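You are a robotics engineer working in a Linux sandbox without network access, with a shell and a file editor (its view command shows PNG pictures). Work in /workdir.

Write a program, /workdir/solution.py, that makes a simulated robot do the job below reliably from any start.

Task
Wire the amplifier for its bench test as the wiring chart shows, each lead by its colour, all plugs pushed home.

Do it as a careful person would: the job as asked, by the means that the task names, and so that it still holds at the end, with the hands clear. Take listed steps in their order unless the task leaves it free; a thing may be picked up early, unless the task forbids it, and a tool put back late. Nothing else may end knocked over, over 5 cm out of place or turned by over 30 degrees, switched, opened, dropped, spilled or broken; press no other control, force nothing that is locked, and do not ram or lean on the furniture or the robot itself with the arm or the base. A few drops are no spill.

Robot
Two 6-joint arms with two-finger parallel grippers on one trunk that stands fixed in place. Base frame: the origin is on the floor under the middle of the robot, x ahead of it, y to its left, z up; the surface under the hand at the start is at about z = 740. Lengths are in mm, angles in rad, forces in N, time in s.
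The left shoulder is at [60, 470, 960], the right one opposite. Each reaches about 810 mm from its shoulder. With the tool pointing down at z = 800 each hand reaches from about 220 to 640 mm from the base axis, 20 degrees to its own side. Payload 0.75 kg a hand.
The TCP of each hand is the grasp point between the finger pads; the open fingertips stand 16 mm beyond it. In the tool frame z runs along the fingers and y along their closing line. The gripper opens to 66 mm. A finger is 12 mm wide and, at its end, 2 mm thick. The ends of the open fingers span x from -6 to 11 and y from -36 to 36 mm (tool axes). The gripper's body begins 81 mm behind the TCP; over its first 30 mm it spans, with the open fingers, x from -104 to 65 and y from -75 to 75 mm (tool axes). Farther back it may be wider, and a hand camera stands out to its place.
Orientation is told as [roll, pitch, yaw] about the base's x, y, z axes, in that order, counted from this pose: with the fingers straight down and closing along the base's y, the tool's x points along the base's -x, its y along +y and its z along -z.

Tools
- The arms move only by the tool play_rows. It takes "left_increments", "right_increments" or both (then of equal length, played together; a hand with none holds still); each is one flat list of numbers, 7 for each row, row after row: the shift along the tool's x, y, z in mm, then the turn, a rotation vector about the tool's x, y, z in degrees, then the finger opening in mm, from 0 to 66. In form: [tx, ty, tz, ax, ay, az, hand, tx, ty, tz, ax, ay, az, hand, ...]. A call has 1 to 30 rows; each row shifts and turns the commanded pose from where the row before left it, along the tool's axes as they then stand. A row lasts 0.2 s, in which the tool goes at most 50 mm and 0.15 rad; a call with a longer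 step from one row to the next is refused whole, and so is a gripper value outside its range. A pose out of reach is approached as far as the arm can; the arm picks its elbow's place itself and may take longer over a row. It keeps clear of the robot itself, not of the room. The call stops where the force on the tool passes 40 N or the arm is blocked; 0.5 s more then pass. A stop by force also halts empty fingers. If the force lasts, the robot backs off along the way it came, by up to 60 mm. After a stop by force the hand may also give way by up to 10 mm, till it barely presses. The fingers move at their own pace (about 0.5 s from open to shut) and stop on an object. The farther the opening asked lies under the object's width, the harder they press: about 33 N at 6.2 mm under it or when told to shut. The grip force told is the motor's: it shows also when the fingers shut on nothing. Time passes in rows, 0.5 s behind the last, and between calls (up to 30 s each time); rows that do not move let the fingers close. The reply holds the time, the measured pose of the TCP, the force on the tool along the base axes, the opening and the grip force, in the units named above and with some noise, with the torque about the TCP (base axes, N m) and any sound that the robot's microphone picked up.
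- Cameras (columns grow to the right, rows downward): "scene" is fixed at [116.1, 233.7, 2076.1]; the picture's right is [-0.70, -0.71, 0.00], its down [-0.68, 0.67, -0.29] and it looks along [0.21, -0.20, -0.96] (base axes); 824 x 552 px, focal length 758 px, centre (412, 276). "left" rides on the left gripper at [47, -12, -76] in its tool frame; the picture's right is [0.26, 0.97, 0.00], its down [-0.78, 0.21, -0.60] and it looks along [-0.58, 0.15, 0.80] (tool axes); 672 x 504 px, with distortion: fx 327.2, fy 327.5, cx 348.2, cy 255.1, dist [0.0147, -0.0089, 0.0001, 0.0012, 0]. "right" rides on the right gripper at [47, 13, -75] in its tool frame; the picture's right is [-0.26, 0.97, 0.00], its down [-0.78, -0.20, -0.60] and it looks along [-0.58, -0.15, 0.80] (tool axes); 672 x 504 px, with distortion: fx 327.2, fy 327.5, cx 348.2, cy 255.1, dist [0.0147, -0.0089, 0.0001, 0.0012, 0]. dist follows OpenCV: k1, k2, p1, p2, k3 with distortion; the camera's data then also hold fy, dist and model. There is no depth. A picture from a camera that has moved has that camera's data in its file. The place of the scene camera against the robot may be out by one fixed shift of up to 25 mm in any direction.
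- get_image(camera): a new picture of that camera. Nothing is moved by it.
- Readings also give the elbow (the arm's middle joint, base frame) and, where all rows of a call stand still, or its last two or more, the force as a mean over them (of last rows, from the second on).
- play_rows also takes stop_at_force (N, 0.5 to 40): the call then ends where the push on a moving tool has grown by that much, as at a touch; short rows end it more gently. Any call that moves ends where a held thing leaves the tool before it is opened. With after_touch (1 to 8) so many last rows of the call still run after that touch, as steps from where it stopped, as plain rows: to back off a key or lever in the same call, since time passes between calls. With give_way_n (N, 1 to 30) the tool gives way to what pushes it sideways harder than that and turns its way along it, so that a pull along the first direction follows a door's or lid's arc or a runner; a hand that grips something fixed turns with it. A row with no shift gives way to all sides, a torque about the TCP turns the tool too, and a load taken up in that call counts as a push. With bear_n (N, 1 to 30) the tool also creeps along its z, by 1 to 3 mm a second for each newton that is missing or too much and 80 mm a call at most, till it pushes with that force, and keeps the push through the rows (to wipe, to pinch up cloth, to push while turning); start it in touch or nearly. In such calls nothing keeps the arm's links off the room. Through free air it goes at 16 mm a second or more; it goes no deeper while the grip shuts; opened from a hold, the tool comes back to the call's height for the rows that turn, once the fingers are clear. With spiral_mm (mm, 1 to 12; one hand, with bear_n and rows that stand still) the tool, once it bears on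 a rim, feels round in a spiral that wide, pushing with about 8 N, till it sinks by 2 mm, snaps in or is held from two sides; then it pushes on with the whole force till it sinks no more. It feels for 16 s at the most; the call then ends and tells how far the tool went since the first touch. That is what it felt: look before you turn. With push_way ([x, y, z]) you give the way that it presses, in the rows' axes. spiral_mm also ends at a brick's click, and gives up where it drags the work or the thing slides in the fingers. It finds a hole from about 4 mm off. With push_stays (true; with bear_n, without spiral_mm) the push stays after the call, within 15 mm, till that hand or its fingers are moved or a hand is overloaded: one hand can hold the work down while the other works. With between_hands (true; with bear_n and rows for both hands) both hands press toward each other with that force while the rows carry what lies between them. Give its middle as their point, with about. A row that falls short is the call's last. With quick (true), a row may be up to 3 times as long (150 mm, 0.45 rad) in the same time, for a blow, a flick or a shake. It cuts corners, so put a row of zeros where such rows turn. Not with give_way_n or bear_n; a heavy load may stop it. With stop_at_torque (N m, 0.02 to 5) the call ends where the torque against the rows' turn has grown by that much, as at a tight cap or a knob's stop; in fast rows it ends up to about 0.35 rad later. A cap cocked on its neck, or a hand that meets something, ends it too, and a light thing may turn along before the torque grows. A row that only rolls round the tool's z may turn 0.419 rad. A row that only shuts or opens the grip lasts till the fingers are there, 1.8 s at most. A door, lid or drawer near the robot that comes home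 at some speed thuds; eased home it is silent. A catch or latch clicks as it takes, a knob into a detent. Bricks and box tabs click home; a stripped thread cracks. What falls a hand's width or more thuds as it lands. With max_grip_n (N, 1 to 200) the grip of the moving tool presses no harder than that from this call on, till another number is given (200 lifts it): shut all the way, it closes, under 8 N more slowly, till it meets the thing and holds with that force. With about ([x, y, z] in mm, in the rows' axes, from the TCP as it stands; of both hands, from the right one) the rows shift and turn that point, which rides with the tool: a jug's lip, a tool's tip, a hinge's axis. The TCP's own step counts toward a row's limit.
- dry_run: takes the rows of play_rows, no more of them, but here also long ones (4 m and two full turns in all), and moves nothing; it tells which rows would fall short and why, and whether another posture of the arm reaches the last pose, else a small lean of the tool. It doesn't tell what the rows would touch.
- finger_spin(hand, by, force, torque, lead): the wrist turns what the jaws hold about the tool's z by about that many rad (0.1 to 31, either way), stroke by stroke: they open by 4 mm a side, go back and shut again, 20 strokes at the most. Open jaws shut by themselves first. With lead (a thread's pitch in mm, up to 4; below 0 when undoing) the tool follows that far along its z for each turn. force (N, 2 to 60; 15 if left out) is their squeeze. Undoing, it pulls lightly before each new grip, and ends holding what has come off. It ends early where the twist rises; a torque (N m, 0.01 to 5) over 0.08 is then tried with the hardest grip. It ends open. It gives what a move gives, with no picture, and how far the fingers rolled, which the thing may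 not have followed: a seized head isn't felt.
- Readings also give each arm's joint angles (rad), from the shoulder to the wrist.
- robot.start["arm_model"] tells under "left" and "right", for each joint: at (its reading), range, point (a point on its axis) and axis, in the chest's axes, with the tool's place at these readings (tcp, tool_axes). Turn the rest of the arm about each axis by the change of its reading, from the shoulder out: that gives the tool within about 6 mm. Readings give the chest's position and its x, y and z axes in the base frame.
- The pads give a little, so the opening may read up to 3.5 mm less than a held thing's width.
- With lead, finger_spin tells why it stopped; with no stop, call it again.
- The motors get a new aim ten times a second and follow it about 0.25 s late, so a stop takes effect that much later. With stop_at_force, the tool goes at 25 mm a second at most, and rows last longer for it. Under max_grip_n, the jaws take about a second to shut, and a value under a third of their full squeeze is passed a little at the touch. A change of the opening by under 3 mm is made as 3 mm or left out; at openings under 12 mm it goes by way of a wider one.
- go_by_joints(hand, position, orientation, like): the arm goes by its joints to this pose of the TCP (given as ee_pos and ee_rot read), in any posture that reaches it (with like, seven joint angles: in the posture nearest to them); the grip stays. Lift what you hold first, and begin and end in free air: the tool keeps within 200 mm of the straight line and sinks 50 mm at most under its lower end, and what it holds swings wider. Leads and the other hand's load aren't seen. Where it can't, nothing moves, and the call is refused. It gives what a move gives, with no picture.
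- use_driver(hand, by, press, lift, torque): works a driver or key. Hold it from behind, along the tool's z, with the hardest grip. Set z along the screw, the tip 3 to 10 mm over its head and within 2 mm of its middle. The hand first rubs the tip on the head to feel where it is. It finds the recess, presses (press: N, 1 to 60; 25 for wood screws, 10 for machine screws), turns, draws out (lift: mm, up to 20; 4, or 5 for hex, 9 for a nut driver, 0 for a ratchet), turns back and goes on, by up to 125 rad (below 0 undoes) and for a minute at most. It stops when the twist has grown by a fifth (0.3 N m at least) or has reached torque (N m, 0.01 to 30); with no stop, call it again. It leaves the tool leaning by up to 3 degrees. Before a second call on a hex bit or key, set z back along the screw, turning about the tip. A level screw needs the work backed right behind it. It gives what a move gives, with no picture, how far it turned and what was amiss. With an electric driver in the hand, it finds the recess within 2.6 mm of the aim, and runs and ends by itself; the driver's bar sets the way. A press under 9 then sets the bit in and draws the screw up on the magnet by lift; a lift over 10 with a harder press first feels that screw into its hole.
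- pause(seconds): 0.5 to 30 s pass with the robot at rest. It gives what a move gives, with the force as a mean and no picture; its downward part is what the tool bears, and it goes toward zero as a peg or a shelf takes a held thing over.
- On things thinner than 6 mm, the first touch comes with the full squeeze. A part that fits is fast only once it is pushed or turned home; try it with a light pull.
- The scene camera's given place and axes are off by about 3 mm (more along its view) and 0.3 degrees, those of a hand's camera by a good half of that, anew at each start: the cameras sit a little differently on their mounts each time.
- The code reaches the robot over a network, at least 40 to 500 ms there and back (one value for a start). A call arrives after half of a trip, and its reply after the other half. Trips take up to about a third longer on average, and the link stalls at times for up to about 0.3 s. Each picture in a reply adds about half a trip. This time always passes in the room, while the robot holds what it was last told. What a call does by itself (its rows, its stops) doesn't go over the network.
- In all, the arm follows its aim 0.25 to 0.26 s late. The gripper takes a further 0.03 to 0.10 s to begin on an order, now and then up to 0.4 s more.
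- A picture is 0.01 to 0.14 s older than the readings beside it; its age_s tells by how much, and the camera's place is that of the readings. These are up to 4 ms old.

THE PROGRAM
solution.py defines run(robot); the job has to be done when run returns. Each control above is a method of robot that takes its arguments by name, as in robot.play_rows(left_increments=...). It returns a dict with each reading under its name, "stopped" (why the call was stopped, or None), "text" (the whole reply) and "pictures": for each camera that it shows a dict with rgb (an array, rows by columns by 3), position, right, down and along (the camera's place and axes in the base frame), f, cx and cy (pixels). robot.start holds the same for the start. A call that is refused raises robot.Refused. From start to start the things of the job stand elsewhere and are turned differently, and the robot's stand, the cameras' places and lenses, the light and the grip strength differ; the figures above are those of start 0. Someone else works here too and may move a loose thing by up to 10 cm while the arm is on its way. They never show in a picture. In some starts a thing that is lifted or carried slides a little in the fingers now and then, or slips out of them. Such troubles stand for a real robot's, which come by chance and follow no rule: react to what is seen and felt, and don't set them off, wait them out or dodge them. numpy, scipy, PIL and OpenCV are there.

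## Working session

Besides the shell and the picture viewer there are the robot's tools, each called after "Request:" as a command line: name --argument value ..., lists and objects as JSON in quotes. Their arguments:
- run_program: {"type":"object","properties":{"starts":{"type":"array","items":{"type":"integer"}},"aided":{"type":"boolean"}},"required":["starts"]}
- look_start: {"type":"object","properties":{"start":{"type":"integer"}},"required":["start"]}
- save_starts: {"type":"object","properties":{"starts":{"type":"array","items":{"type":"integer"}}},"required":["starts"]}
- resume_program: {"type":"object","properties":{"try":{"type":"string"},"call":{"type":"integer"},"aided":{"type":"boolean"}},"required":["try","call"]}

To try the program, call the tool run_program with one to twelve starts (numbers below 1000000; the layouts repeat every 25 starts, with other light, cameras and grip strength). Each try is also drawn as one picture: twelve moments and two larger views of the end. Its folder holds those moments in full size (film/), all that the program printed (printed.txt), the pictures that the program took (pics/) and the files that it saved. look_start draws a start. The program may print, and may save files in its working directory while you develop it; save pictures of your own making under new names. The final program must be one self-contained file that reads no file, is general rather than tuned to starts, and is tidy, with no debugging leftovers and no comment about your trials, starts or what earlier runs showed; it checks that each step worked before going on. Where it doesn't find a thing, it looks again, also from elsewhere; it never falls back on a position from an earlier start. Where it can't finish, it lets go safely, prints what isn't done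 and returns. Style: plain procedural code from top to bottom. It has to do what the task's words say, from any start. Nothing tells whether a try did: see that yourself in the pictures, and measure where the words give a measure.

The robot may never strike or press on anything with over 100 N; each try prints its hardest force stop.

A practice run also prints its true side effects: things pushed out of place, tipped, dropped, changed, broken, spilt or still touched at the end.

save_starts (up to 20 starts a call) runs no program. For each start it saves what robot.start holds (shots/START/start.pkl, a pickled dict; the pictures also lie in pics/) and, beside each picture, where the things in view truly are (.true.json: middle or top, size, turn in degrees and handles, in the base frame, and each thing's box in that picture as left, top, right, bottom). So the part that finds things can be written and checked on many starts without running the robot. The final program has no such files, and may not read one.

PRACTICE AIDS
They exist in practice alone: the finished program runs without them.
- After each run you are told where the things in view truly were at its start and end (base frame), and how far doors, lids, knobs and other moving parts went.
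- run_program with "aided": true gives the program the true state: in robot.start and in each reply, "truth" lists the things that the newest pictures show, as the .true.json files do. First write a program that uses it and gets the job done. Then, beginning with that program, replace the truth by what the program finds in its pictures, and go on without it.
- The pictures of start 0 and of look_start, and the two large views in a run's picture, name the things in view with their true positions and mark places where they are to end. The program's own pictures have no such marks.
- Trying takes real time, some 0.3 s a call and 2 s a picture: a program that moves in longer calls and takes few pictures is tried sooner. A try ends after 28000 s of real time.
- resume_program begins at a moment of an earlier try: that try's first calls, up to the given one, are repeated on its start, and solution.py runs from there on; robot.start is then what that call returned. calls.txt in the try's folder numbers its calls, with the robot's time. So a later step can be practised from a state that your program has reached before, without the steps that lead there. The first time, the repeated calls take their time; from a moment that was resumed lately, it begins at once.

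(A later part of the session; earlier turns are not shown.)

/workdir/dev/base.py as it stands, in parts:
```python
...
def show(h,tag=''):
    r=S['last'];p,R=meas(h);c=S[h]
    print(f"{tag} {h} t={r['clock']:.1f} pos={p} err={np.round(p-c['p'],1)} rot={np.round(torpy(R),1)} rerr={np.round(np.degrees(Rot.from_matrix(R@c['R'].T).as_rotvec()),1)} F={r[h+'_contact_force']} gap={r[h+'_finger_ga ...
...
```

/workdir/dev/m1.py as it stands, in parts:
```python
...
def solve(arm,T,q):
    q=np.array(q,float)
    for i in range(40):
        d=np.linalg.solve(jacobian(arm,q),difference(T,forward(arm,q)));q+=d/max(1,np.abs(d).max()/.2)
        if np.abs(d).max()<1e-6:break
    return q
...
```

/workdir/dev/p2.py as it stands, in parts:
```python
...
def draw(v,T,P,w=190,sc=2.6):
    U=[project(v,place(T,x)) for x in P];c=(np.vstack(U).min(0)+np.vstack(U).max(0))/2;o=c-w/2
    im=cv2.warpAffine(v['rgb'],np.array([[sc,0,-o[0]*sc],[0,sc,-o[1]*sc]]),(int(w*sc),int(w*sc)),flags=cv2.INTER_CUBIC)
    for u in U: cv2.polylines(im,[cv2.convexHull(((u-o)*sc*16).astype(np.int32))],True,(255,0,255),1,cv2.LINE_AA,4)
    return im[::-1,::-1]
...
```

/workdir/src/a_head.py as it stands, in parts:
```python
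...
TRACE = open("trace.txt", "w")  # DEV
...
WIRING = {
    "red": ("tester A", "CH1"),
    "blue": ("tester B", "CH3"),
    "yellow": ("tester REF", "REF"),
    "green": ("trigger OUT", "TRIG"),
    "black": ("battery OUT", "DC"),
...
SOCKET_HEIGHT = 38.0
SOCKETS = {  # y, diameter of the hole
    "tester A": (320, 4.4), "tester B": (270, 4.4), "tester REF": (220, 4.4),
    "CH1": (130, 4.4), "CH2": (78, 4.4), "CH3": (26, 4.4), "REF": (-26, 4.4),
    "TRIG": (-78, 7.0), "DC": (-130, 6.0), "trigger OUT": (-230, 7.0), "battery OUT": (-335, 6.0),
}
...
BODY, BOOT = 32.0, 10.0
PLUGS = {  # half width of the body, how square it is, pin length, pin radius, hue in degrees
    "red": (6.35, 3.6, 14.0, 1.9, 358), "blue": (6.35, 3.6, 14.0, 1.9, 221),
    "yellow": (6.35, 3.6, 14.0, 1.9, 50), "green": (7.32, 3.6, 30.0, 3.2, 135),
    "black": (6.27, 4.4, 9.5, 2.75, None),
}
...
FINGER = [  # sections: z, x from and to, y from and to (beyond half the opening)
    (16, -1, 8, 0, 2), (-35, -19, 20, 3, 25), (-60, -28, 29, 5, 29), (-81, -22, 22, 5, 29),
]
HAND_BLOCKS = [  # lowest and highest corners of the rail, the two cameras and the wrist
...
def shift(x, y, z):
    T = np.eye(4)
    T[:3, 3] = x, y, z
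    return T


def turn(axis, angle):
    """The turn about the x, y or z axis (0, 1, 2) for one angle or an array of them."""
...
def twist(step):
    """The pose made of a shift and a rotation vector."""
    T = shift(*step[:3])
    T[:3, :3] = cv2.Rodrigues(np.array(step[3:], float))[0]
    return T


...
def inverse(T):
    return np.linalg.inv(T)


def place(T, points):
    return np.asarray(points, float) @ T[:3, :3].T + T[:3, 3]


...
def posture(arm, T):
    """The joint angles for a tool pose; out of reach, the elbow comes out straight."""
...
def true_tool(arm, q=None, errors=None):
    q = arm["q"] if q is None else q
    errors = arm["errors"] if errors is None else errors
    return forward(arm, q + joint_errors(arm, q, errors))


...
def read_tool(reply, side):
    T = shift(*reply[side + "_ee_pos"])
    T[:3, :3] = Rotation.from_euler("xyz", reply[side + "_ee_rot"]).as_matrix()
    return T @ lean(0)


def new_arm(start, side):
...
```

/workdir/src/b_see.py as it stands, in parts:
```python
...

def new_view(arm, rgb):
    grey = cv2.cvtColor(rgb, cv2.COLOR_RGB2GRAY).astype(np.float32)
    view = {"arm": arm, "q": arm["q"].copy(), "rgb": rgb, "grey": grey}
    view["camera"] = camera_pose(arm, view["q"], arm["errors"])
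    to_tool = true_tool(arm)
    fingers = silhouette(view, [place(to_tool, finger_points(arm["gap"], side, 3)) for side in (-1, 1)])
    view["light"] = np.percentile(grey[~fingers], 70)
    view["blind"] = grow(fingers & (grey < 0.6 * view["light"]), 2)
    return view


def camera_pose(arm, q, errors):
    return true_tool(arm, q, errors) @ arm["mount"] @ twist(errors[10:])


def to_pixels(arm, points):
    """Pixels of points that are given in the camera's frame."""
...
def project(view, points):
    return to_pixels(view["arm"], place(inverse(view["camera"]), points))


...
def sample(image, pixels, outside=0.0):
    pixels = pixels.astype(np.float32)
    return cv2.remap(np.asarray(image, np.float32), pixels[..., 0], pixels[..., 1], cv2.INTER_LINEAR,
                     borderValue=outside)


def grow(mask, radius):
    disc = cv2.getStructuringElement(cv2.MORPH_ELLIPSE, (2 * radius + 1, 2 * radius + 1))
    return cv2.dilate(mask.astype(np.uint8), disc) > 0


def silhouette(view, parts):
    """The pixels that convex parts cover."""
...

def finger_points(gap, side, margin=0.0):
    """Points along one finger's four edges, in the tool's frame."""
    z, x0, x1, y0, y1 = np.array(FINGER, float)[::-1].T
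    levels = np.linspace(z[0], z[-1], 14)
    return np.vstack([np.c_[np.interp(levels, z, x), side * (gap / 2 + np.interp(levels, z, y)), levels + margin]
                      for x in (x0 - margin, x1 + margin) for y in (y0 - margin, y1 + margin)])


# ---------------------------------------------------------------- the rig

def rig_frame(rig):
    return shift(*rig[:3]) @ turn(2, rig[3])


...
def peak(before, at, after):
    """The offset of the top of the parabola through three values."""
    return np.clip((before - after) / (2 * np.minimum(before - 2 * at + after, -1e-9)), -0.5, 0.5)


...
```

```bash
cd /workdir; cat > src/c_plug.py <<'EOF'
# ---------------------------------------------------------------- plugs

def plug_parts(colour):
    """Body, boot, first stretch of cord and pin, each as the points of a convex part."""
    half, squareness, pin, radius, _ = PLUGS[colour]
    angles = np.linspace(0, 2 * np.pi, 32, endpoint=False)
    circle = np.c_[np.cos(angles), np.sin(angles)]
    square = circle / (abs(circle) ** squareness).sum(1, keepdims=True) ** (1 / squareness)

    def part(section, *rings):
        return np.vstack([np.c_[np.full(len(section), x), r * section] for x, r in rings])

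    return [part(square, (0, half - 0.5), (-0.5, half), (0.5 - BODY, half), (-BODY, half - 0.5)),
            part(circle, (-BODY, 4.15), (-BODY - BOOT, 2.72)),
            part(circle, (-BODY - BOOT, 2.3), (-BODY - BOOT - 8, 2.6)),
            part(circle, (0, radius), (pin - radius, radius), (pin, 0.4 * radius))]


def plug_shape(T, colour):
    return [place(T, part) for part in plug_parts(colour)]


def middle(T):
    return place(T, [-BODY / 2, 0, 0])


def tint(view, colour):
    """How strongly each pixel shows the colour, and whether it does."""
    rgb = view["rgb"].astype(np.float32)
    table = rgb[::4, ::4][abs(view["grey"][::4, ::4] / view["light"] - 1) < 0.15]
    r, g, b = np.moveaxis(rgb * (view["light"] / np.median(table, 0)).astype(np.float32), -1, 0)
    top, bottom = np.maximum(np.maximum(r, g), b), np.minimum(np.minimum(r, g), b)
    if colour == "black":
        return -view["grey"], (top < 0.55 * view["light"]) & (top - bottom < 12 + 0.2 * top)
    strength = {"red": r - np.maximum(g, b), "green": g - np.maximum(r, b),
                "blue": b - np.maximum(r, g), "yellow": np.minimum(r, g) - b}[colour]
    return np.maximum(strength, 0), strength > 8 + 0.18 * top


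def outline(view, T, colour):
    """Points of the plug on its outline in the picture, and the outline's normals."""
    parts = plug_parts(colour)
    pixels = [project(view, place(T, part)).astype(np.float32) for part in parts]
    hulls = [cv2.convexHull(p, returnPoints=False)[:, 0] for p in pixels]
    points, normals = [], []
    for i in (0, 1):
        loop = np.r_[hulls[i], hulls[i][0]]
        sides = np.diff(pixels[i][loop], axis=0)
        lengths = np.linalg.norm(sides, axis=1) + 1e-6
        run = np.r_[0, np.cumsum(lengths)]
        stations = np.arange(0, run[-1], max(1.5, run[-1] / 160))
        spots = np.transpose([np.interp(stations, run, c) for c in np.c_[parts[i][loop], pixels[i][loop]].T])
        others = [pixels[j][hulls[j]] for j in range(4) if j != i]
        free = [all(cv2.pointPolygonTest(o, tuple(s[3:]), True) < -1 for o in others) for s in spots]
        points.append(spots[free, :3])
        normals.append((sides[:, ::-1] * [1, -1] / lengths[:, None])[np.searchsorted(run, stations, "right") - 1][free])
    return np.vstack(points), np.vstack(normals)


def find_edges(image, pixels, normals, reach):
    """Where along each normal the image falls most steeply, and by how much."""
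    steps = np.arange(-reach - 2.5, reach + 2.6, 0.25)
    profiles = sample(image, pixels[:, None] + normals[:, None] * steps[:, None], np.nan)
    kernel = -np.arange(-10, 11) * np.exp(-(np.arange(-10, 11) / 3.6) ** 2 / 2)
    falls = cv2.filter2D(np.nan_to_num(profiles), -1, kernel[None] / kernel[:10].sum())[:, 10:-10]
    steps = steps[10:-10]
    best = np.argmax(falls * (1 - 0.3 * (steps / reach) ** 2), 1).clip(2, len(steps) - 3)
    around = [falls[np.arange(len(best)), best + k] for k in (-2, 0, 2)]
    found = (around[1] >= np.maximum(around[0], around[2])) & np.isfinite(profiles).all(1)
    return steps[best] + 0.5 * peak(*around), np.maximum(around[1], 0) * found


def fit_plug(view, colour, expected, doubt, reach):
    """Fit a plug's pose to its outline, starting within reach (mm) of where it is expected.

    The doubts are in mm and degrees, along and about the plug's axes, at its middle.
    Gives the pose, and the share of the outline that agrees with it.
    """
    strength, coloured = tint(view, colour)
    doubt = np.r_[doubt[:3], np.radians(doubt[3:])]
    scale = view["arm"]["lens"][0] / np.linalg.norm(middle(expected) - view["camera"][:3, 3])

    def posed(x):
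        return expected @ shift(-BODY / 2, 0, 0) @ twist(x * doubt) @ shift(BODY / 2, 0, 0)

    x = np.zeros(6)
    for span in np.maximum(reach * scale * np.array([1, 0.7, 0.45, 0.25, 0.1, 0, 0]), 2.0):
        points, normals = outline(view, posed(x), colour)
        pixels = project(view, place(posed(x), points))
        offsets, falls = find_edges(strength, pixels, normals, span)
        edges = pixels + normals * offsets[:, None]
        clear = sample(view["blind"], edges + normals, 1.0) < 0.5
        usable = clear & (sample(coloured, edges - 2 * normals) > 0.3) & (falls > 0)
        if usable.sum() < 15:
            return expected, 0.0
        weights = np.clip(falls / np.percentile(falls[usable], 60), 0, 1) ** 2 * usable
        for _ in range(3):
            off, *nudged = [((project(view, place(posed(x + d), points)) - edges) * normals).sum(1)
                            for d in np.vstack([np.zeros(6), np.eye(6) / 100])]
            slopes = (np.array(nudged) - off).T * 100
            trust = weights / (1 + (off / (span / 3)) ** 2) / (span / 3) ** 2
            x -= np.linalg.solve(slopes.T * trust @ slopes + np.eye(6), slopes.T * trust @ off + x)
    return posed(x), ((abs(off) < 1) & (weights > 0.2)).sum() / max(clear.sum(), 0.6 * len(clear))


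def table_level(job):
    return job["rig"][2] - SOCKET_HEIGHT


def top_view(job, view, level):
    """The pixels at which a picture shows each square mm of the table, and which of these it does show."""
    x, y = np.mgrid[MAP_CORNER[0]:MAP_CORNER[0] + MAP_SIZE[0], MAP_CORNER[1]:MAP_CORNER[1] + MAP_SIZE[1]]
    ground = np.stack([x, y, np.full(x.shape, level)], -1)
    pixels = project(view, ground)
    distance = np.linalg.norm(ground - view["camera"][:3, 3], axis=-1)
    hidden = view["blind"].copy()
    for socket, colour in job["plugged"].items():
        hidden |= grow(silhouette(view, plug_shape(socket_frame(job, socket), colour)), 4)
    seen = (sample(hidden, pixels, 1.0) < 0.5) & (place(inverse(rig_frame(job["rig"])), ground)[..., 0] < -3)
    return pixels, seen & (distance < min(480, 2.4 * (view["camera"][2, 3] - level)))


def socket_frame(job, socket):
    return rig_frame(job["rig"]) @ shift(0, SOCKETS[socket][0], 0)


def guess_plug(view, colour, cover, spot):
    """The pose near a spot whose shadow from the camera best fits a square piece of the colour map."""
    eye, size, best = view["camera"][:3, 3], 44, (0.0, None)
    for yaw in np.radians(np.arange(0, 360, 15)):
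        T = shift(*spot) @ turn(2, yaw) @ shift(BODY / 2, 0, 0)
        shadows = []
        for part in plug_shape(T, colour)[:3]:
            flat = eye + (part - eye) * ((spot[2] - eye[2]) / (part[:, 2:] - eye[2]))
            corners = cv2.convexHull((((flat - spot)[:, 1::-1] + size) * 8).astype(np.int32))
            shadows.append(cv2.fillConvexPoly(np.zeros((2 * size + 1,) * 2, np.uint8), corners, 1, 8, 3) > 0)
        body, whole = shadows[0], np.any(shadows, 0)
        tail, rim = whole & ~body, grow(body | shadows[1], 3) & ~grow(shadows[2], 3) & ~whole
        pattern = 0.75 * body / body.sum() + 0.25 * tail / max(tail.sum(), 1) - rim / rim.sum()
        scores = cv2.matchTemplate(cover, pattern.astype(np.float32), cv2.TM_CCORR)
        where = np.array(np.unravel_index(scores.argmax(), scores.shape)) - len(scores) // 2
        if scores.max() > best[0]:
            best = scores.max(), shift(*where, 0) @ T
    return best


def find_plugs(job, view, colour):
    """The loose plugs of a colour that a picture shows, the clearest first."""
    level = table_level(job) + PLUGS[colour][0]
    pixels, seen = top_view(job, view, level)
    cover = np.where(seen, sample(tint(view, colour)[1], pixels), 0.4).astype(np.float32)
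    thickness = cv2.distanceTransform((cover > 0.5).astype(np.uint8), cv2.DIST_L2, 5)
    thickness[grow(thickness > 16, 16)] = 0
    cover, found = np.pad(cover, 60, constant_values=0.4), []
    for _ in range(14):
        row, column = np.unravel_index(thickness.argmax(), thickness.shape)
        if thickness[row, column] < 4.5:
            break
        cv2.circle(thickness, (int(column), int(row)), 13, 0, -1)
        spot = np.array([MAP_CORNER[0] + row, MAP_CORNER[1] + column, level])
        score, T = guess_plug(view, colour, cover[row:row + 121, column:column + 121], spot)
        if score < 0.5:
            continue
        T, agreement = fit_plug(view, colour, T, (5, 5, 2.5, 4, 2, 12), 3.0)
        job.setdefault("dbg", []).append((colour, T, score, agreement))  # DEV
        if agreement > 0.6 and abs(middle(T)[2] - level) < 12:
            found.append((agreement + score, T))
            for part in plug_shape(T, colour)[:2]:
                corners = (part[:, 1::-1] - MAP_CORNER[::-1]).astype(np.int32)
                cv2.fillConvexPoly(thickness, cv2.convexHull(corners), 0)
    plugs = []
    for _, T in sorted(found, key=lambda entry: -entry[0]):
        if all(np.linalg.norm(middle(T) - middle(other)) > 11 for other in plugs):
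            plugs.append(T)
    return plugs


EOF
sed -i 's/^# The hand, in the tool.s frame./MAP_CORNER, MAP_SIZE = (170, -540), (420, 940)  # the part of the table that is mapped\n\n&/' src/a_head.py
cat > dev/draw.py <<'EOF'
def overlay(v,T,colour,im=None,col=(255,0,255)):
    im=v['rgb'].copy() if im is None else im
    for part in plug_shape(T,colour): cv2.polylines(im,[cv2.convexHull((project(v,part)*16).astype(np.int32))],True,col,1,cv2.LINE_AA,4)
    return im
def zoom(v,T,colour,w=200,sc=2.4,blind=True):
    U=[project(v,x) for x in plug_shape(T,colour)];c=(np.vstack(U).min(0)+np.vstack(U).max(0))/2;o=c-w/2;M=np.array([[sc,0,-o[0]*sc],[0,sc,-o[1]*sc]]);S=(int(w*sc),int(w*sc))
    im=cv2.warpAffine(v['rgb'],M,S,flags=cv2.INTER_CUBIC)
    if blind: cv2.drawContours(im,cv2.findContours(cv2.warpAffine(v['blind'].astype(np.uint8),M,S),cv2.RETR_LIST,cv2.CHAIN_APPROX_NONE)[0],-1,(0,255,255),1)
    for u in U: cv2.polylines(im,[cv2.convexHull(((u-o)*sc*16).astype(np.int32))],True,(255,0,255),1,cv2.LINE_AA,4)
    return np.ascontiguousarray(im[::-1,::-1])
def sheet(ims,cols,sc=1,out='v/a.png'):
    ims=[cv2.resize(i,None,fx=sc,fy=sc,interpolation=cv2.INTER_AREA) for i in ims];ims+=[ims[0]*0]*(-len(ims)%cols)
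    cv2.imwrite(out,np.vstack([np.hstack(ims[i:i+cols]) for i in range(0,len(ims),cols)])[...,::-1])
def label(im,t):
    im=np.ascontiguousarray(im);cv2.putText(im,t,(4,18),0,.6,(0,0,0),3);cv2.putText(im,t,(4,18),0,.6,(255,255,0),1);return im
EOF
cat > dev/t2.py <<'EOF'
import sys,json
exec(open('src/a_head.py').read()+open('src/b_see.py').read()+open('src/c_plug.py').read()+open('dev/draw.py').read());TRACE=sys.stdout
ims=[];t0=time.time()
for n in range(25):
    st=pickle.load(open(f'shots/{n}/start.pkl','rb'));job=dict(rig=np.array([570,-110,778,0.]),plugged={})
    for s in('left','right'):
        a=new_arm(st,s);v=new_view(a,st['pictures'][s]['rgb']);im=v['rgb'].copy();job['dbg']=[]
        F=[(c,T) for c in WIRING for T in find_plugs(job,v,c)]
        for c,T,sc,ag in job['dbg']:
            if ag<=.6: overlay(v,T,c,im,(0,255,255))
        for c,T in F: overlay(v,T,c,im)
        cv2.drawContours(im,cv2.findContours(v['blind'].astype(np.uint8),cv2.RETR_LIST,cv2.CHAIN_APPROX_NONE)[0],-1,(255,128,0),1)
        print(n,s,int(v['light']),' '.join(f'{c[:3]}:{sc:.2f}/{ag:.2f}/{middle(T)[2]-746.4:.0f}' for c,T,sc,ag in job['dbg']));ims.append(label(im[::-1,::-1],f'{n} {s}'))
print(time.time()-t0)
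for k in range(3): sheet(ims[k*16:k*16+16],4,.75,f'v/a{k}.png')
EOF
python dev/t2.py
```

```text
Traceback (most recent call last):
  File "/workdir/dev/t2.py", line 8, in <module>
    F=[(c,T) for c in WIRING for T in find_plugs(job,v,c)]
                                      ~~~~~~~~~~^^^^^^^^^
  File "<string>", line 624, in find_plugs
  File "<string>", line 556, in fit_plug
IndexError: too many indices for array: array is 1-dimensional, but 2 were indexed
```

View /workdir/v/a0.png

```text
The path /workdir/v/a0.png does not exist. Please provide a valid path.
```

```bash
cd /workdir; python - <<'EOF'
s=open('src/b_see.py').read()
s=s.replace('''    pixels = pixels.astype(np.float32)
    return cv2.remap(np.asarray(image, np.float32), pixels[..., 0], pixels[..., 1], cv2.INTER_LINEAR,
                     borderValue=outside)
''','''    grid = np.float32(pixels).reshape(len(pixels), -1, 2)
    values = cv2.remap(np.float32(image), grid, None, cv2.INTER_LINEAR, borderValue=outside)
    return values.reshape(pixels.shape[:-1])
''')
open('src/b_see.py','w').write(s)
EOF
wc -l src/*; python dev/t2.py
```

```text
  202 src/a_head.py
  258 src/b_see.py
  177 src/c_plug.py
  637 total
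0 left 164 blu:0.64/1.00/-1 blu:0.69/1.00/-1 yel:0.77/0.95/-2
0 right 149 blu:0.67/0.90/-1 blu:0.67/0.90/-1 yel:0.58/0.65/-0 bla:0.78/1.00/-0
1 left 173 blu:0.84/0.98/-0 blu:0.81/0.98/-1 yel:0.77/0.96/-1 yel:0.78/0.95/-1 bla:0.51/0.46/0 bla:0.53/0.45/-0
1 right 216 blu:0.84/0.89/-1 gre:0.84/1.00/-1 gre:0.83/0.98/-0 bla:0.75/1.00/0
2 left 152 red:0.79/0.95/-1 red:0.83/0.96/-1 blu:0.61/0.95/-1 yel:0.86/0.91/-2 yel:0.81/0.83/-2
2 right 151 red:0.81/0.98/-1 blu:0.78/0.89/-0 blu:0.78/0.93/-1 gre:0.68/0.88/-0 gre:0.65/0.87/0 bla:0.62/0.38/-0 bla:0.52/0.38/-0
3 left 149 red:0.77/0.98/-1 red:0.81/0.98/-2 yel:0.78/0.78/-2 bla:0.60/0.81/-0
3 right 151 gre:0.73/0.76/-0 gre:0.74/0.83/-0 bla:0.52/0.38/1 bla:0.52/0.38/1 bla:0.66/1.00/-1 bla:0.68/1.00/-1 bla:0.51/0.47/1 bla:0.52/0.47/1
4 left 132 blu:0.72/0.91/-2 blu:0.68/0.92/-2 yel:0.87/0.86/-2
4 right 145 blu:0.60/0.95/-1 gre:0.68/0.86/0 bla:0.71/1.00/-1 bla:0.72/1.00/-1
5 left 189 red:0.83/0.86/-1 red:0.81/0.95/-1 blu:0.51/0.00/-0 blu:0.51/0.00/-0 yel:0.84/1.00/-2 yel:0.84/0.97/-2 bla:0.51/0.52/-0 bla:0.50/0.55/-0
5 right 169 gre:0.82/0.89/-0 gre:0.80/0.90/-0
6 left 155 red:0.71/0.98/-1 red:0.63/0.98/-2 yel:0.61/0.90/-1
6 right 154 red:0.51/0.38/-1 yel:0.76/0.89/-3 yel:0.72/0.86/-2 gre:0.73/0.85/-0 gre:0.72/0.94/-1 bla:0.78/1.00/-1 bla:0.77/1.00/-1
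7 left 163 blu:0.88/0.98/-2 blu:0.89/0.96/-1 yel:0.73/0.88/-0
7 right 154 red:0.77/0.85/-1 red:0.52/0.90/-0 blu:0.80/0.83/0 gre:0.80/0.78/-0 gre:0.80/0.66/-0 bla:0.63/1.00/-1 bla:0.66/1.00/-1
8 left 163 blu:0.54/0.00/-0 blu:0.65/0.46/2 blu:0.54/0.00/-0 blu:0.65/0.33/-0
8 right 178 blu:0.70/0.96/-1 blu:0.55/0.00/-0 blu:0.56/0.00/-0 yel:0.70/0.85/-1 bla:0.50/0.49/0 bla:0.79/1.00/-0 bla:0.51/0.49/0
9 left 164 red:0.57/0.91/-1 blu:0.88/0.97/-1 blu:0.89/0.95/-1 yel:0.86/0.97/-1 bla:0.51/0.37/-0 bla:0.51/0.37/-0 bla:0.50/0.36/0 bla:0.51/0.37/-0 bla:0.50/0.27/0
9 right 188 red:0.85/0.88/-1 blu:0.82/0.92/-1 blu:0.83/0.95/-2 gre:0.84/1.00/-0 gre:0.84/0.98/-1 bla:0.61/1.00/-1
10 left 144 red:0.75/0.88/-2 red:0.86/0.85/-2 blu:0.75/0.97/-1 blu:0.74/0.99/-1 yel:0.81/0.99/1
10 right 136 blu:0.55/0.89/-0 yel:0.84/0.95/-1 yel:0.86/0.98/-2 gre:0.80/0.84/-1 gre:0.81/0.89/-1 bla:0.82/1.00/-0 bla:0.82/1.00/-0
11 left 133 red:0.67/0.95/-1 blu:0.71/1.00/-1 blu:0.79/0.90/-1 yel:0.67/1.00/-0 yel:0.70/0.98/-0 bla:0.51/0.49/0 bla:0.71/1.00/-0 bla:0.50/0.51/0
11 right 157 blu:0.87/0.94/-1 blu:0.88/0.94/-1 gre:0.79/0.98/-1 gre:0.78/0.96/-1 bla:0.51/0.44/1 bla:0.51/0.44/1 bla:0.60/1.00/-1
12 left 190 red:0.65/0.96/-2 red:0.69/0.92/-2 blu:0.76/0.92/-3 yel:0.89/0.78/-2 bla:0.77/0.86/-2 bla:0.73/0.85/-3
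12 right 186 red:0.72/0.82/-1 blu:0.60/0.82/-1 blu:0.66/0.86/-1 gre:0.72/0.94/-0 bla:0.69/1.00/-0
13 left 156 red:0.70/0.96/-1 red:0.75/0.98/-1 blu:0.79/0.98/-1 blu:0.82/0.99/-1 blu:0.53/0.39/0 blu:0.54/0.39/0 yel:0.69/0.94/-1
13 right 148 blu:0.54/0.63/-0 yel:0.69/0.81/-1 gre:0.60/0.85/-0 gre:0.73/0.89/-1 bla:0.55/0.38/-0 bla:0.79/1.00/-1 bla:0.78/1.00/-0 bla:0.55/0.38/-0
14 left 156 red:0.61/0.89/-1 red:0.68/0.85/-1 yel:0.69/0.90/-0 yel:0.71/0.96/-2 bla:0.50/0.47/-0 bla:0.53/0.54/-0 bla:0.52/0.55/-0
14 right 155 blu:0.64/0.88/-1 gre:0.83/0.95/-1 gre:0.79/0.83/-1
15 left 155 blu:0.79/1.00/-0 blu:0.77/0.96/-1 yel:0.73/0.87/-1 yel:0.70/0.90/-2 bla:0.51/0.46/-0 bla:0.52/0.55/-0 bla:0.51/0.55/-0
15 right 169 bla:0.70/1.00/-1 bla:0.69/1.00/-1
16 left 186 red:0.54/0.69/-0
16 right 210 yel:0.71/0.84/-1 yel:0.67/0.88/-0 bla:0.51/0.51/-0 bla:0.78/1.00/-1 bla:0.51/0.51/-0
17 left 158 blu:0.89/1.00/-1 yel:0.65/0.96/-1 yel:0.68/0.95/-0 bla:0.51/0.45/0 bla:0.53/0.51/0 bla:0.53/0.51/0
17 right 168 blu:0.82/0.98/-1 yel:0.73/0.89/-1 yel:0.75/0.89/-1 bla:0.52/0.57/-0 bla:0.52/0.57/-0
18 left 187 red:0.71/0.87/-1 blu:0.73/0.95/-1 blu:0.84/0.94/-1 yel:0.85/0.99/-1
18 right 156 red:0.65/0.98/-1 blu:0.70/0.89/-1 bla:0.52/0.49/0 bla:0.61/1.00/0 bla:0.66/1.00/0 bla:0.52/0.49/0
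19 left 149 red:0.66/0.97/-1 red:0.65/0.93/-1 blu:0.65/0.95/-1 yel:0.75/0.92/-2 yel:0.69/0.98/-2 bla:0.51/0.46/0 bla:0.51/0.46/0
19 right 163 gre:0.81/0.92/-2 gre:0.81/0.93/-1 bla:0.53/0.40/0
20 left 188 blu:0.80/0.93/-2 blu:0.86/0.95/-3 gre:0.76/0.49/-0 gre:0.76/0.60/-0 gre:0.76/0.60/-0 gre:0.74/0.62/-0
20 right 189 gre:0.60/0.87/1 gre:0.83/0.99/-0
21 left 182 red:0.53/0.00/-0 red:0.50/0.44/-0 blu:0.72/0.97/-1 blu:0.70/0.95/-2 yel:0.90/0.92/-2 gre:0.77/0.89/-1 gre:0.57/0.98/0 bla:0.51/0.46/0 bla:0.51/0.46/0
21 right 187 gre:0.89/1.00/1 gre:0.88/1.00/0 bla:0.75/1.00/-0
22 left 182 red:0.77/0.91/-1 red:0.71/0.94/-2 yel:0.78/0.85/-1 bla:0.52/0.44/0 bla:0.54/0.44/0 bla:0.53/0.44/0
22 right 176 blu:0.83/0.93/-1 blu:0.52/0.95/-1 gre:0.53/0.88/0 bla:0.77/1.00/-0 bla:0.76/1.00/-0
23 left 155 red:0.73/1.00/-1 red:0.70/1.00/-1 blu:0.77/1.00/-1 blu:0.73/1.00/-0 yel:0.79/0.99/-1 yel:0.82/0.97/-1 gre:0.54/0.91/1
23 right 152 yel:0.76/0.95/-1 yel:0.74/0.59/-1 yel:0.73/0.59/-1 gre:0.67/0.82/-0 bla:0.51/0.41/0 bla:0.50/0.36/-0 bla:0.58/0.44/-0 bla:0.55/0.39/-0 bla:0.51/0.38/0 bla:0.55/0.39/-0 bla:0.58/0.44/-0
24 left 160 red:0.58/0.94/-1 blu:0.51/0.87/-1 blu:0.79/0.94/-1 yel:0.84/0.95/-1 yel:0.77/0.83/-0 bla:0.51/0.24/-0
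24 right 137 yel:0.83/1.00/-1 yel:0.85/0.98/-2 bla:0.78/1.00/-0
25.149778127670288
```

View /workdir/v/a0.png

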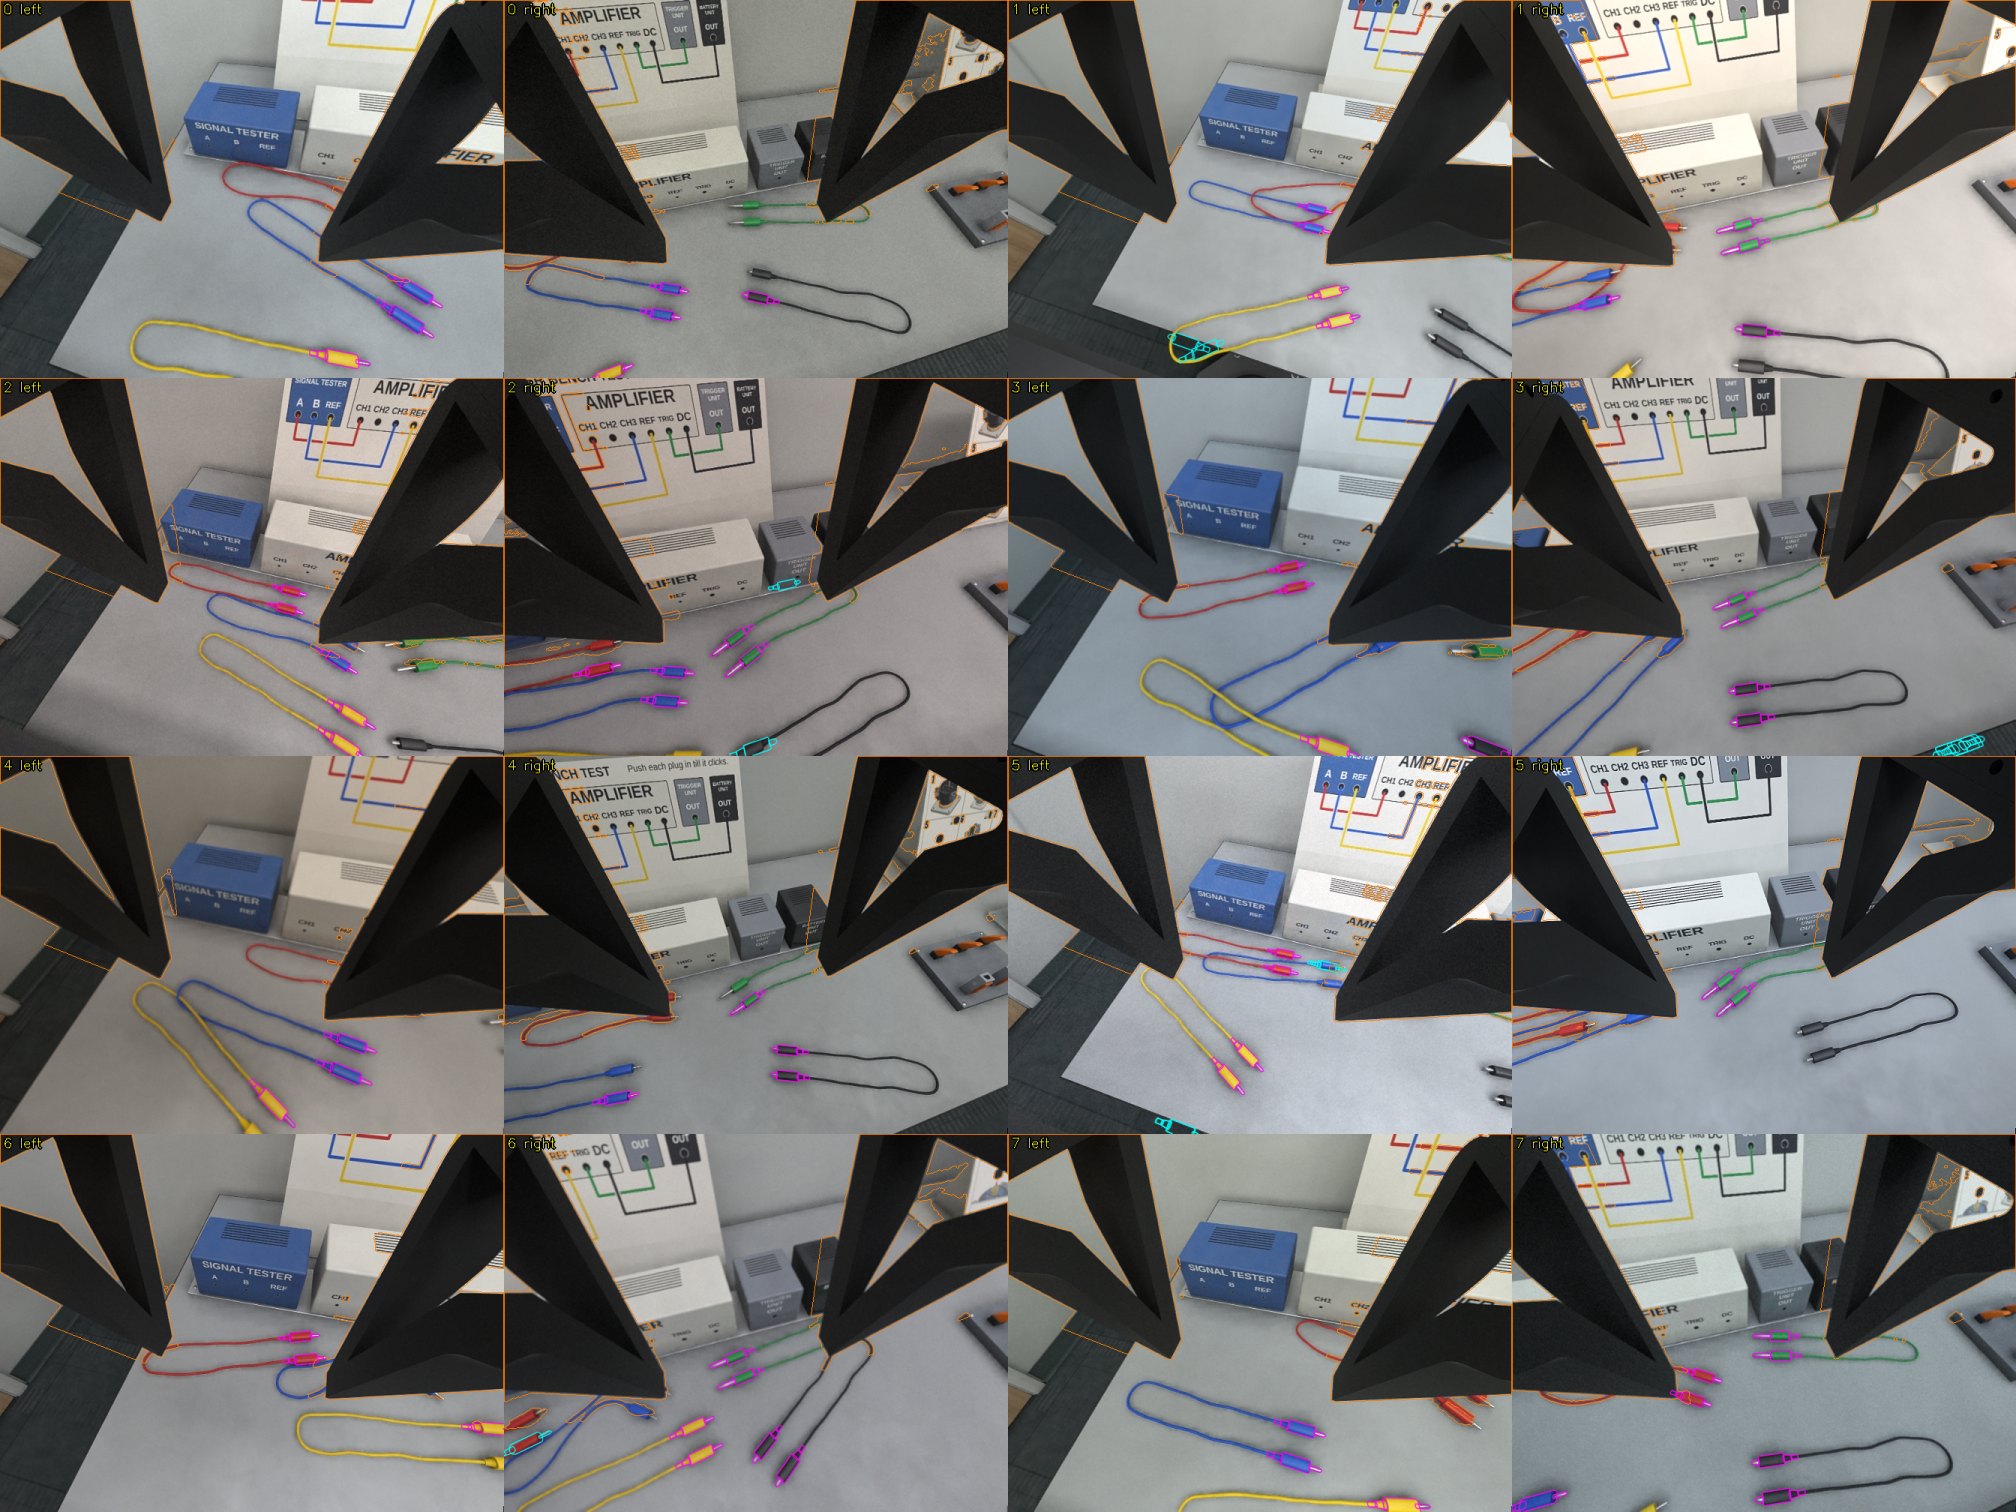

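```bash
cd /workdir; cat > dev/t3.py <<'EOF'
import sys,json
exec(open('src/a_head.py').read()+open('src/b_see.py').read()+open('src/c_plug.py').read()+open('dev/draw.py').read());TRACE=sys.stdout
from scipy.optimize import minimize
job=pickle.load(open('dev/job1.pkl','rb'));V=[]
for run in('006_start1','011_start1'):
  for e in pickle.load(open(f'runs/{run}/log.pkl','rb')):
    if e.get('cam') in('left','right'):
        s=e['cam'];a=job['arms'][s];a['q']=posture(a,read_tool(e['last'],s));a['gap']=e['last'][s+'_finger_gap'];v=new_view(a,e['r']['pictures'][s]['rgb']);v['gap']=a['gap'];v['tool']=true_tool(a);v['tag']=e['tag'];V.append(v)
print([(i,v['arm']['side'],v['gap'],v['tag']) for i,v in enumerate(V)])
pickle.dump(V,open('dev/V.pkl','wb'))
ims=[]
for i in map(int,sys.argv[1:]):
    v=V[i];im=(255*(v['rgb']/255.)**.6).astype(np.uint8)
    for side in(-1,1):
        P=project(v,place(v['tool'],finger_points(v['gap'],side))).reshape(4,-1,2)
        for k,p in enumerate(P): cv2.polylines(im,[(p*8).astype(np.int32)],False,[(255,0,0),(0,255,0),(0,128,255),(255,255,0)][k],1,cv2.LINE_AA,3)
    ims.append(im[::-1,::-1])
sheet(ims,2,1.4)
EOF
python dev/t3.py 0 4 9 27
```

```text
[(0, 'left', 32.1, 'above'), (1, 'left', 32.1, 'near'), (2, 'left', 32.1, 'down'), (3, 'left', 11.9, 'closed'), (4, 'left', 11.9, 'lifted'), (5, 'left', 11.9, 'carried'), (6, 'left', 11.8, 'x-60'), (7, 'left', 11.8, 'x-45'), (8, 'left', 11.8, 'x-38'), (9, 'left', 11.8, 'x-33'), (10, 'left', 65.9, 'grip 0 66'), (11, 'left', 65.9, 'grip 0 26'), (12, 'left', 65.9, 'grip 0 12'), (13, 'left', 65.9, 'grip 45 26'), (14, 'left', 65.9, 'grip 90 66'), (15, 'left', 65.9, 'grip 90 26'), (16, 'left', 65.9, 'grip 90 12'), (17, 'left', 65.9, 'grip 135 26'), (18, 'left', 65.9, 'grip 180 26'), (19, 'left', 65.9, 'grip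 225 26'), (20, 'left', 65.9, 'grip 270 26'), (21, 'left', 65.9, 'grip 270 12'), (22, 'right', 40.0, 'green'), (23, 'right', 40.0, 'green'), (24, 'right', 40.0, 'green'), (25, 'right', 40.0, 'green'), (26, 'right', 40.0, 'green'), (27, 'right', 40.0, 'green'), (28, 'right', 40.0, 'black'), (29, 'right', 40.0, 'black'), (30, 'right', 40.0, 'black'), (31, 'right', 40.0, 'black'), (32, 'right', 40.0, 'black'), (33, 'right', 40.0, 'black'), (34, 'left', 40.0, 'yellow'), (35, 'left', 40.0, 'yellow'), (36, 'left', 40.0, 'yellow'), (37, 'left', 40.0, 'yellow'), (38, 'left', 40.0, 'yellow'), (39, 'left', 40.0, 'yellow')]
```

View /workdir/v/a.png

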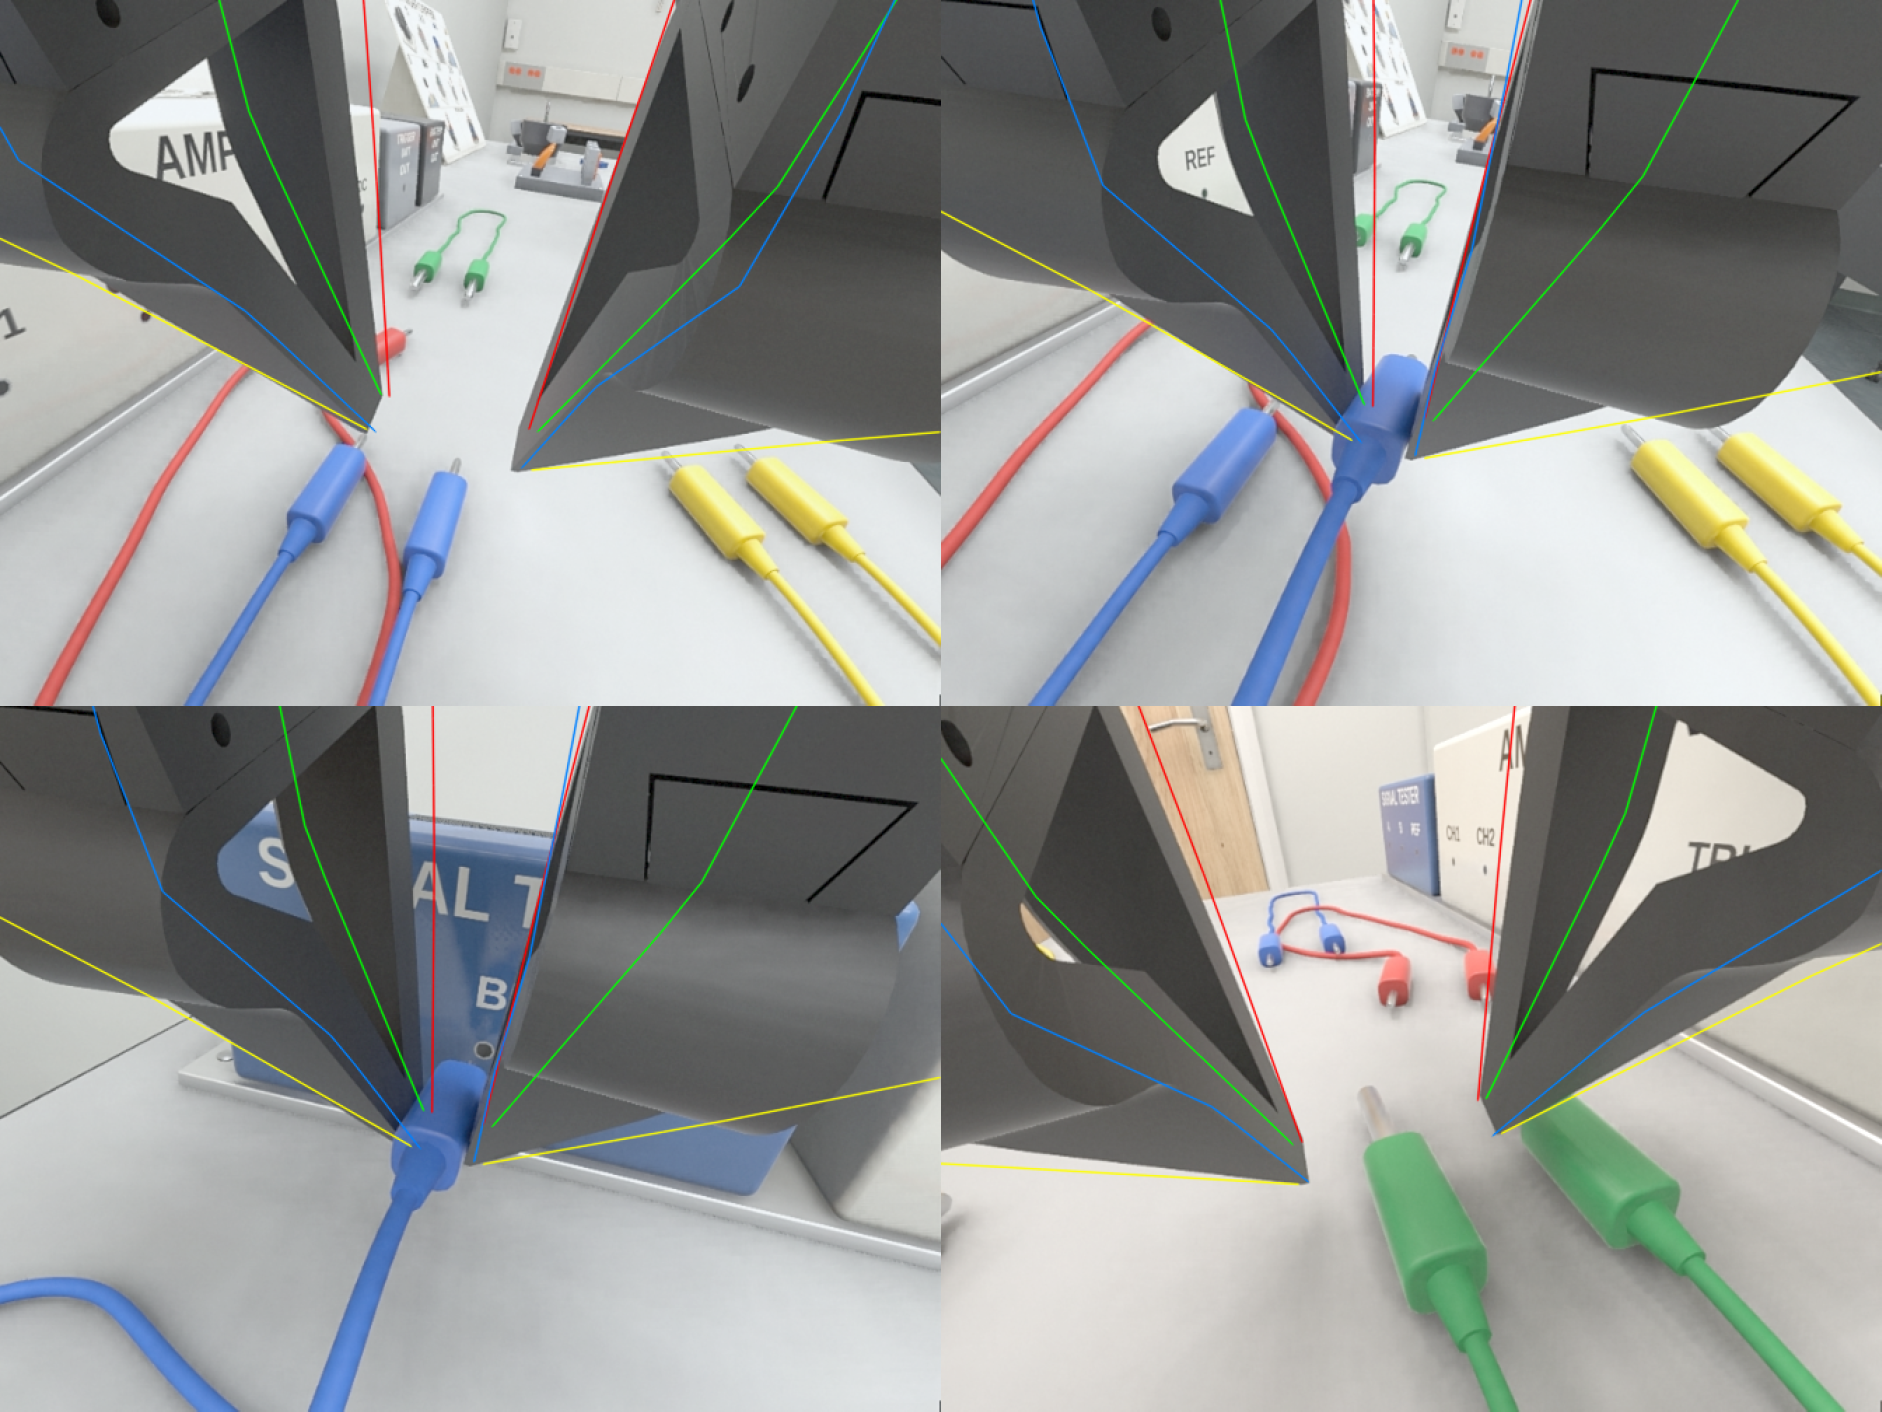

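```bash
cd /workdir; python - <<'EOF'
s=open('src/a_head.py').read()
s=s.replace('''    (16, -1, 8, 0, 2), (-35, -19, 20, 3, 25), (-60, -28, 29, 5, 29), (-81, -22, 22, 5, 29),
''','''    (16, -1, 8, 0, 2), (-38, -20, 17.5, 4, 25), (-50, -24, 27, 5, 27), (-62, -28, 29, 6, 28),
    (-81, -22, 22, 6, 28),
''')
open('src/a_head.py','w').write(s)
s=open('src/b_see.py').read()
a=s.index('def new_view');b=s.index('def camera_pose')
s=s[:a]+'''def new_view(arm, rgb):
    grey = cv2.cvtColor(rgb, cv2.COLOR_RGB2GRAY).astype(np.float32)
    view = {"arm": arm, "q": arm["q"].copy(), "gap": arm["gap"], "rgb": rgb, "grey": grey}
    view["camera"] = camera_pose(arm, view["q"], arm["errors"])
    fingers = silhouette(view, [place(true_tool(arm), part) for part in finger_parts(arm["gap"], 2.0)])
    view["light"] = np.percentile(grey[~fingers], 70)
    dull = np.ptp(rgb, axis=2) < 14 + 0.3 * grey
    view["blind"] = grow(fingers & dull & (grey < 0.65 * view["light"]), 2)
    return view


'''+s[b:]
a=s.index('def finger_points');b=s.index('# ---------------------------------------------------------------- the rig')
s=s[:a]+'''def finger_parts(gap, margin=0.0):
    """Both fingers as convex pieces in the tool's frame, each made of two rings of four corners."""
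    rings = np.array([[(x, gap / 2 + y, z + margin) for x in (x0 - margin, x1 + margin)
                       for y in (y0 - margin, y1 + margin)] for z, x0, x1, y0, y1 in FINGER])
    return [np.vstack(pair) * [1, side, 1] for side in (-1, 1) for pair in zip(rings, rings[1:])]


def find_fingertips(view):
    """The rear corners of the open fingertips that stand out: places in the tool's frame, and pixels."""
    arm, tips = view["arm"], []
    to_camera = inverse(arm["mount"] @ twist(arm["errors"][10:]))
    for side in (-1, 1):
        corner = np.array([FINGER[0][2], side * view["gap"] / 2, FINGER[0][0]])
        expected, within = to_pixels(arm, place(to_camera, [corner, corner + [-2, 3 * side, -10]]))
        grid = expected + np.mgrid[-24:24:0.25, -24:24:0.25].T
        grey = sample(view["grey"], grid)
        dark, bright = np.percentile(grey, (5, 70))
        _, labels = cv2.connectedComponents(np.uint8(grey < (dark + bright) / 2))
        finger = grid[labels == np.argmax(np.bincount(labels[labels > 0], minlength=1))]
        tip = finger[np.argmax(finger @ (expected - within))]
        if bright > 2 * dark and abs(tip - expected).max() < 18:
            tips.append((corner, tip))
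    return tips


'''+s[b:]
open('src/b_see.py','w').write(s)
EOF
cat > dev/t4.py <<'EOF'
import sys,json
exec(open('src/a_head.py').read()+open('src/b_see.py').read()+open('src/c_plug.py').read()+open('dev/draw.py').read());TRACE=sys.stdout
R=dict(left=[],right=[]);ims=[]
for n in range(25):
    st=pickle.load(open(f'shots/{n}/start.pkl','rb'))
    for s in('left','right'):
        a=new_arm(st,s);v=new_view(a,st['pictures'][s]['rgb']);t=find_fingertips(v)
        for c,p in t:
            im=cv2.warpAffine(v['rgb'],np.array([[3,0,60-3*p[0]],[0,3,60-3*p[1]]]),(120,120));cv2.circle(im,(60,60),2,(255,0,0),-1);ims.append(im)
        if len(t)==2:
            P,U=map(np.array,zip(*t));f=least_squares(lambda x:(to_pixels(a,place(inverse(a['mount']@shift(*x)),P))-U).ravel(),np.zeros(3))
            R[s].append(np.r_[f.x,(a['mount']@shift(*f.x))[:3,3],f.fun])
np.set_printoptions(precision=2)
for s in R: print(s,len(R[s]));print(np.array(R[s])[:8]);print(np.median(R[s],0),np.std(R[s],0))
sheet(ims,14)
EOF
python dev/t4.py
```

```text
left 14
[[ -0.97  -0.04  -0.46  47.78 -13.16 -76.54  -0.1    0.38   0.1   -0.42]
 [ -0.67   0.27   0.46  46.36 -13.56 -75.5   -0.13   0.53   0.15  -0.59]
 [ -1.48  -0.01   0.5   45.72 -13.45 -75.51  -0.05   0.21   0.06  -0.24]
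 [  0.29  -0.8    2.98  46.41 -11.77 -72.87  -0.02   0.07   0.02  -0.07]
 [  1.99   0.43   2.17  46.72 -10.43 -74.77  -0.09   0.34   0.09  -0.38]
 [  0.98   0.48   0.98  46.09 -11.44 -75.54  -0.11   0.45   0.12  -0.5 ]
 [  1.4    0.23   0.45  46.68 -10.99 -75.78   0.02  -0.06  -0.02   0.07]
 [  2.58   0.05  -0.21  47.67 -10.61 -76.15  -0.07   0.28   0.08  -0.31]]
[  0.29   0.14   0.74  46.52 -11.76 -75.21  -0.06   0.25   0.07  -0.28] [1.21 0.89 1.75 1.11 1.21 1.67 0.06 0.26 0.07 0.29]
right 17
[[  0.11   0.78  -0.31  47.52  11.84 -76.25  -0.02  -0.09   0.02   0.08]
 [ -0.07  -0.27   3.67  44.99  12.25 -72.19  -0.09  -0.36   0.08   0.33]
 [ -2.14   0.43   2.49  46.21  11.33 -73.68  -0.06  -0.25   0.06   0.22]
 [  0.34   0.68  -5.71  48.82  14.17 -80.18  -0.61  -2.47   0.56   2.23]
 [  1.46   0.96  -0.68  47.4   13.49 -76.47  -0.93  -3.73   0.84   3.36]
 [  0.57   0.07  -3.24  48.85  12.36 -77.92  -0.06  -0.24   0.05   0.21]
 [ -0.77   0.66   0.51  46.61  12.26 -75.38  -0.09  -0.36   0.08   0.32]
 [ -1.89   1.01   1.83  45.59  11.36 -74.4   -0.16  -0.62   0.14   0.56]]
[ -0.3    0.66  -0.    46.7   12.26 -76.1   -0.09  -0.36   0.08   0.32] [1.1  0.92 2.14 1.22 0.88 1.77 0.24 0.98 0.22 0.88]
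```

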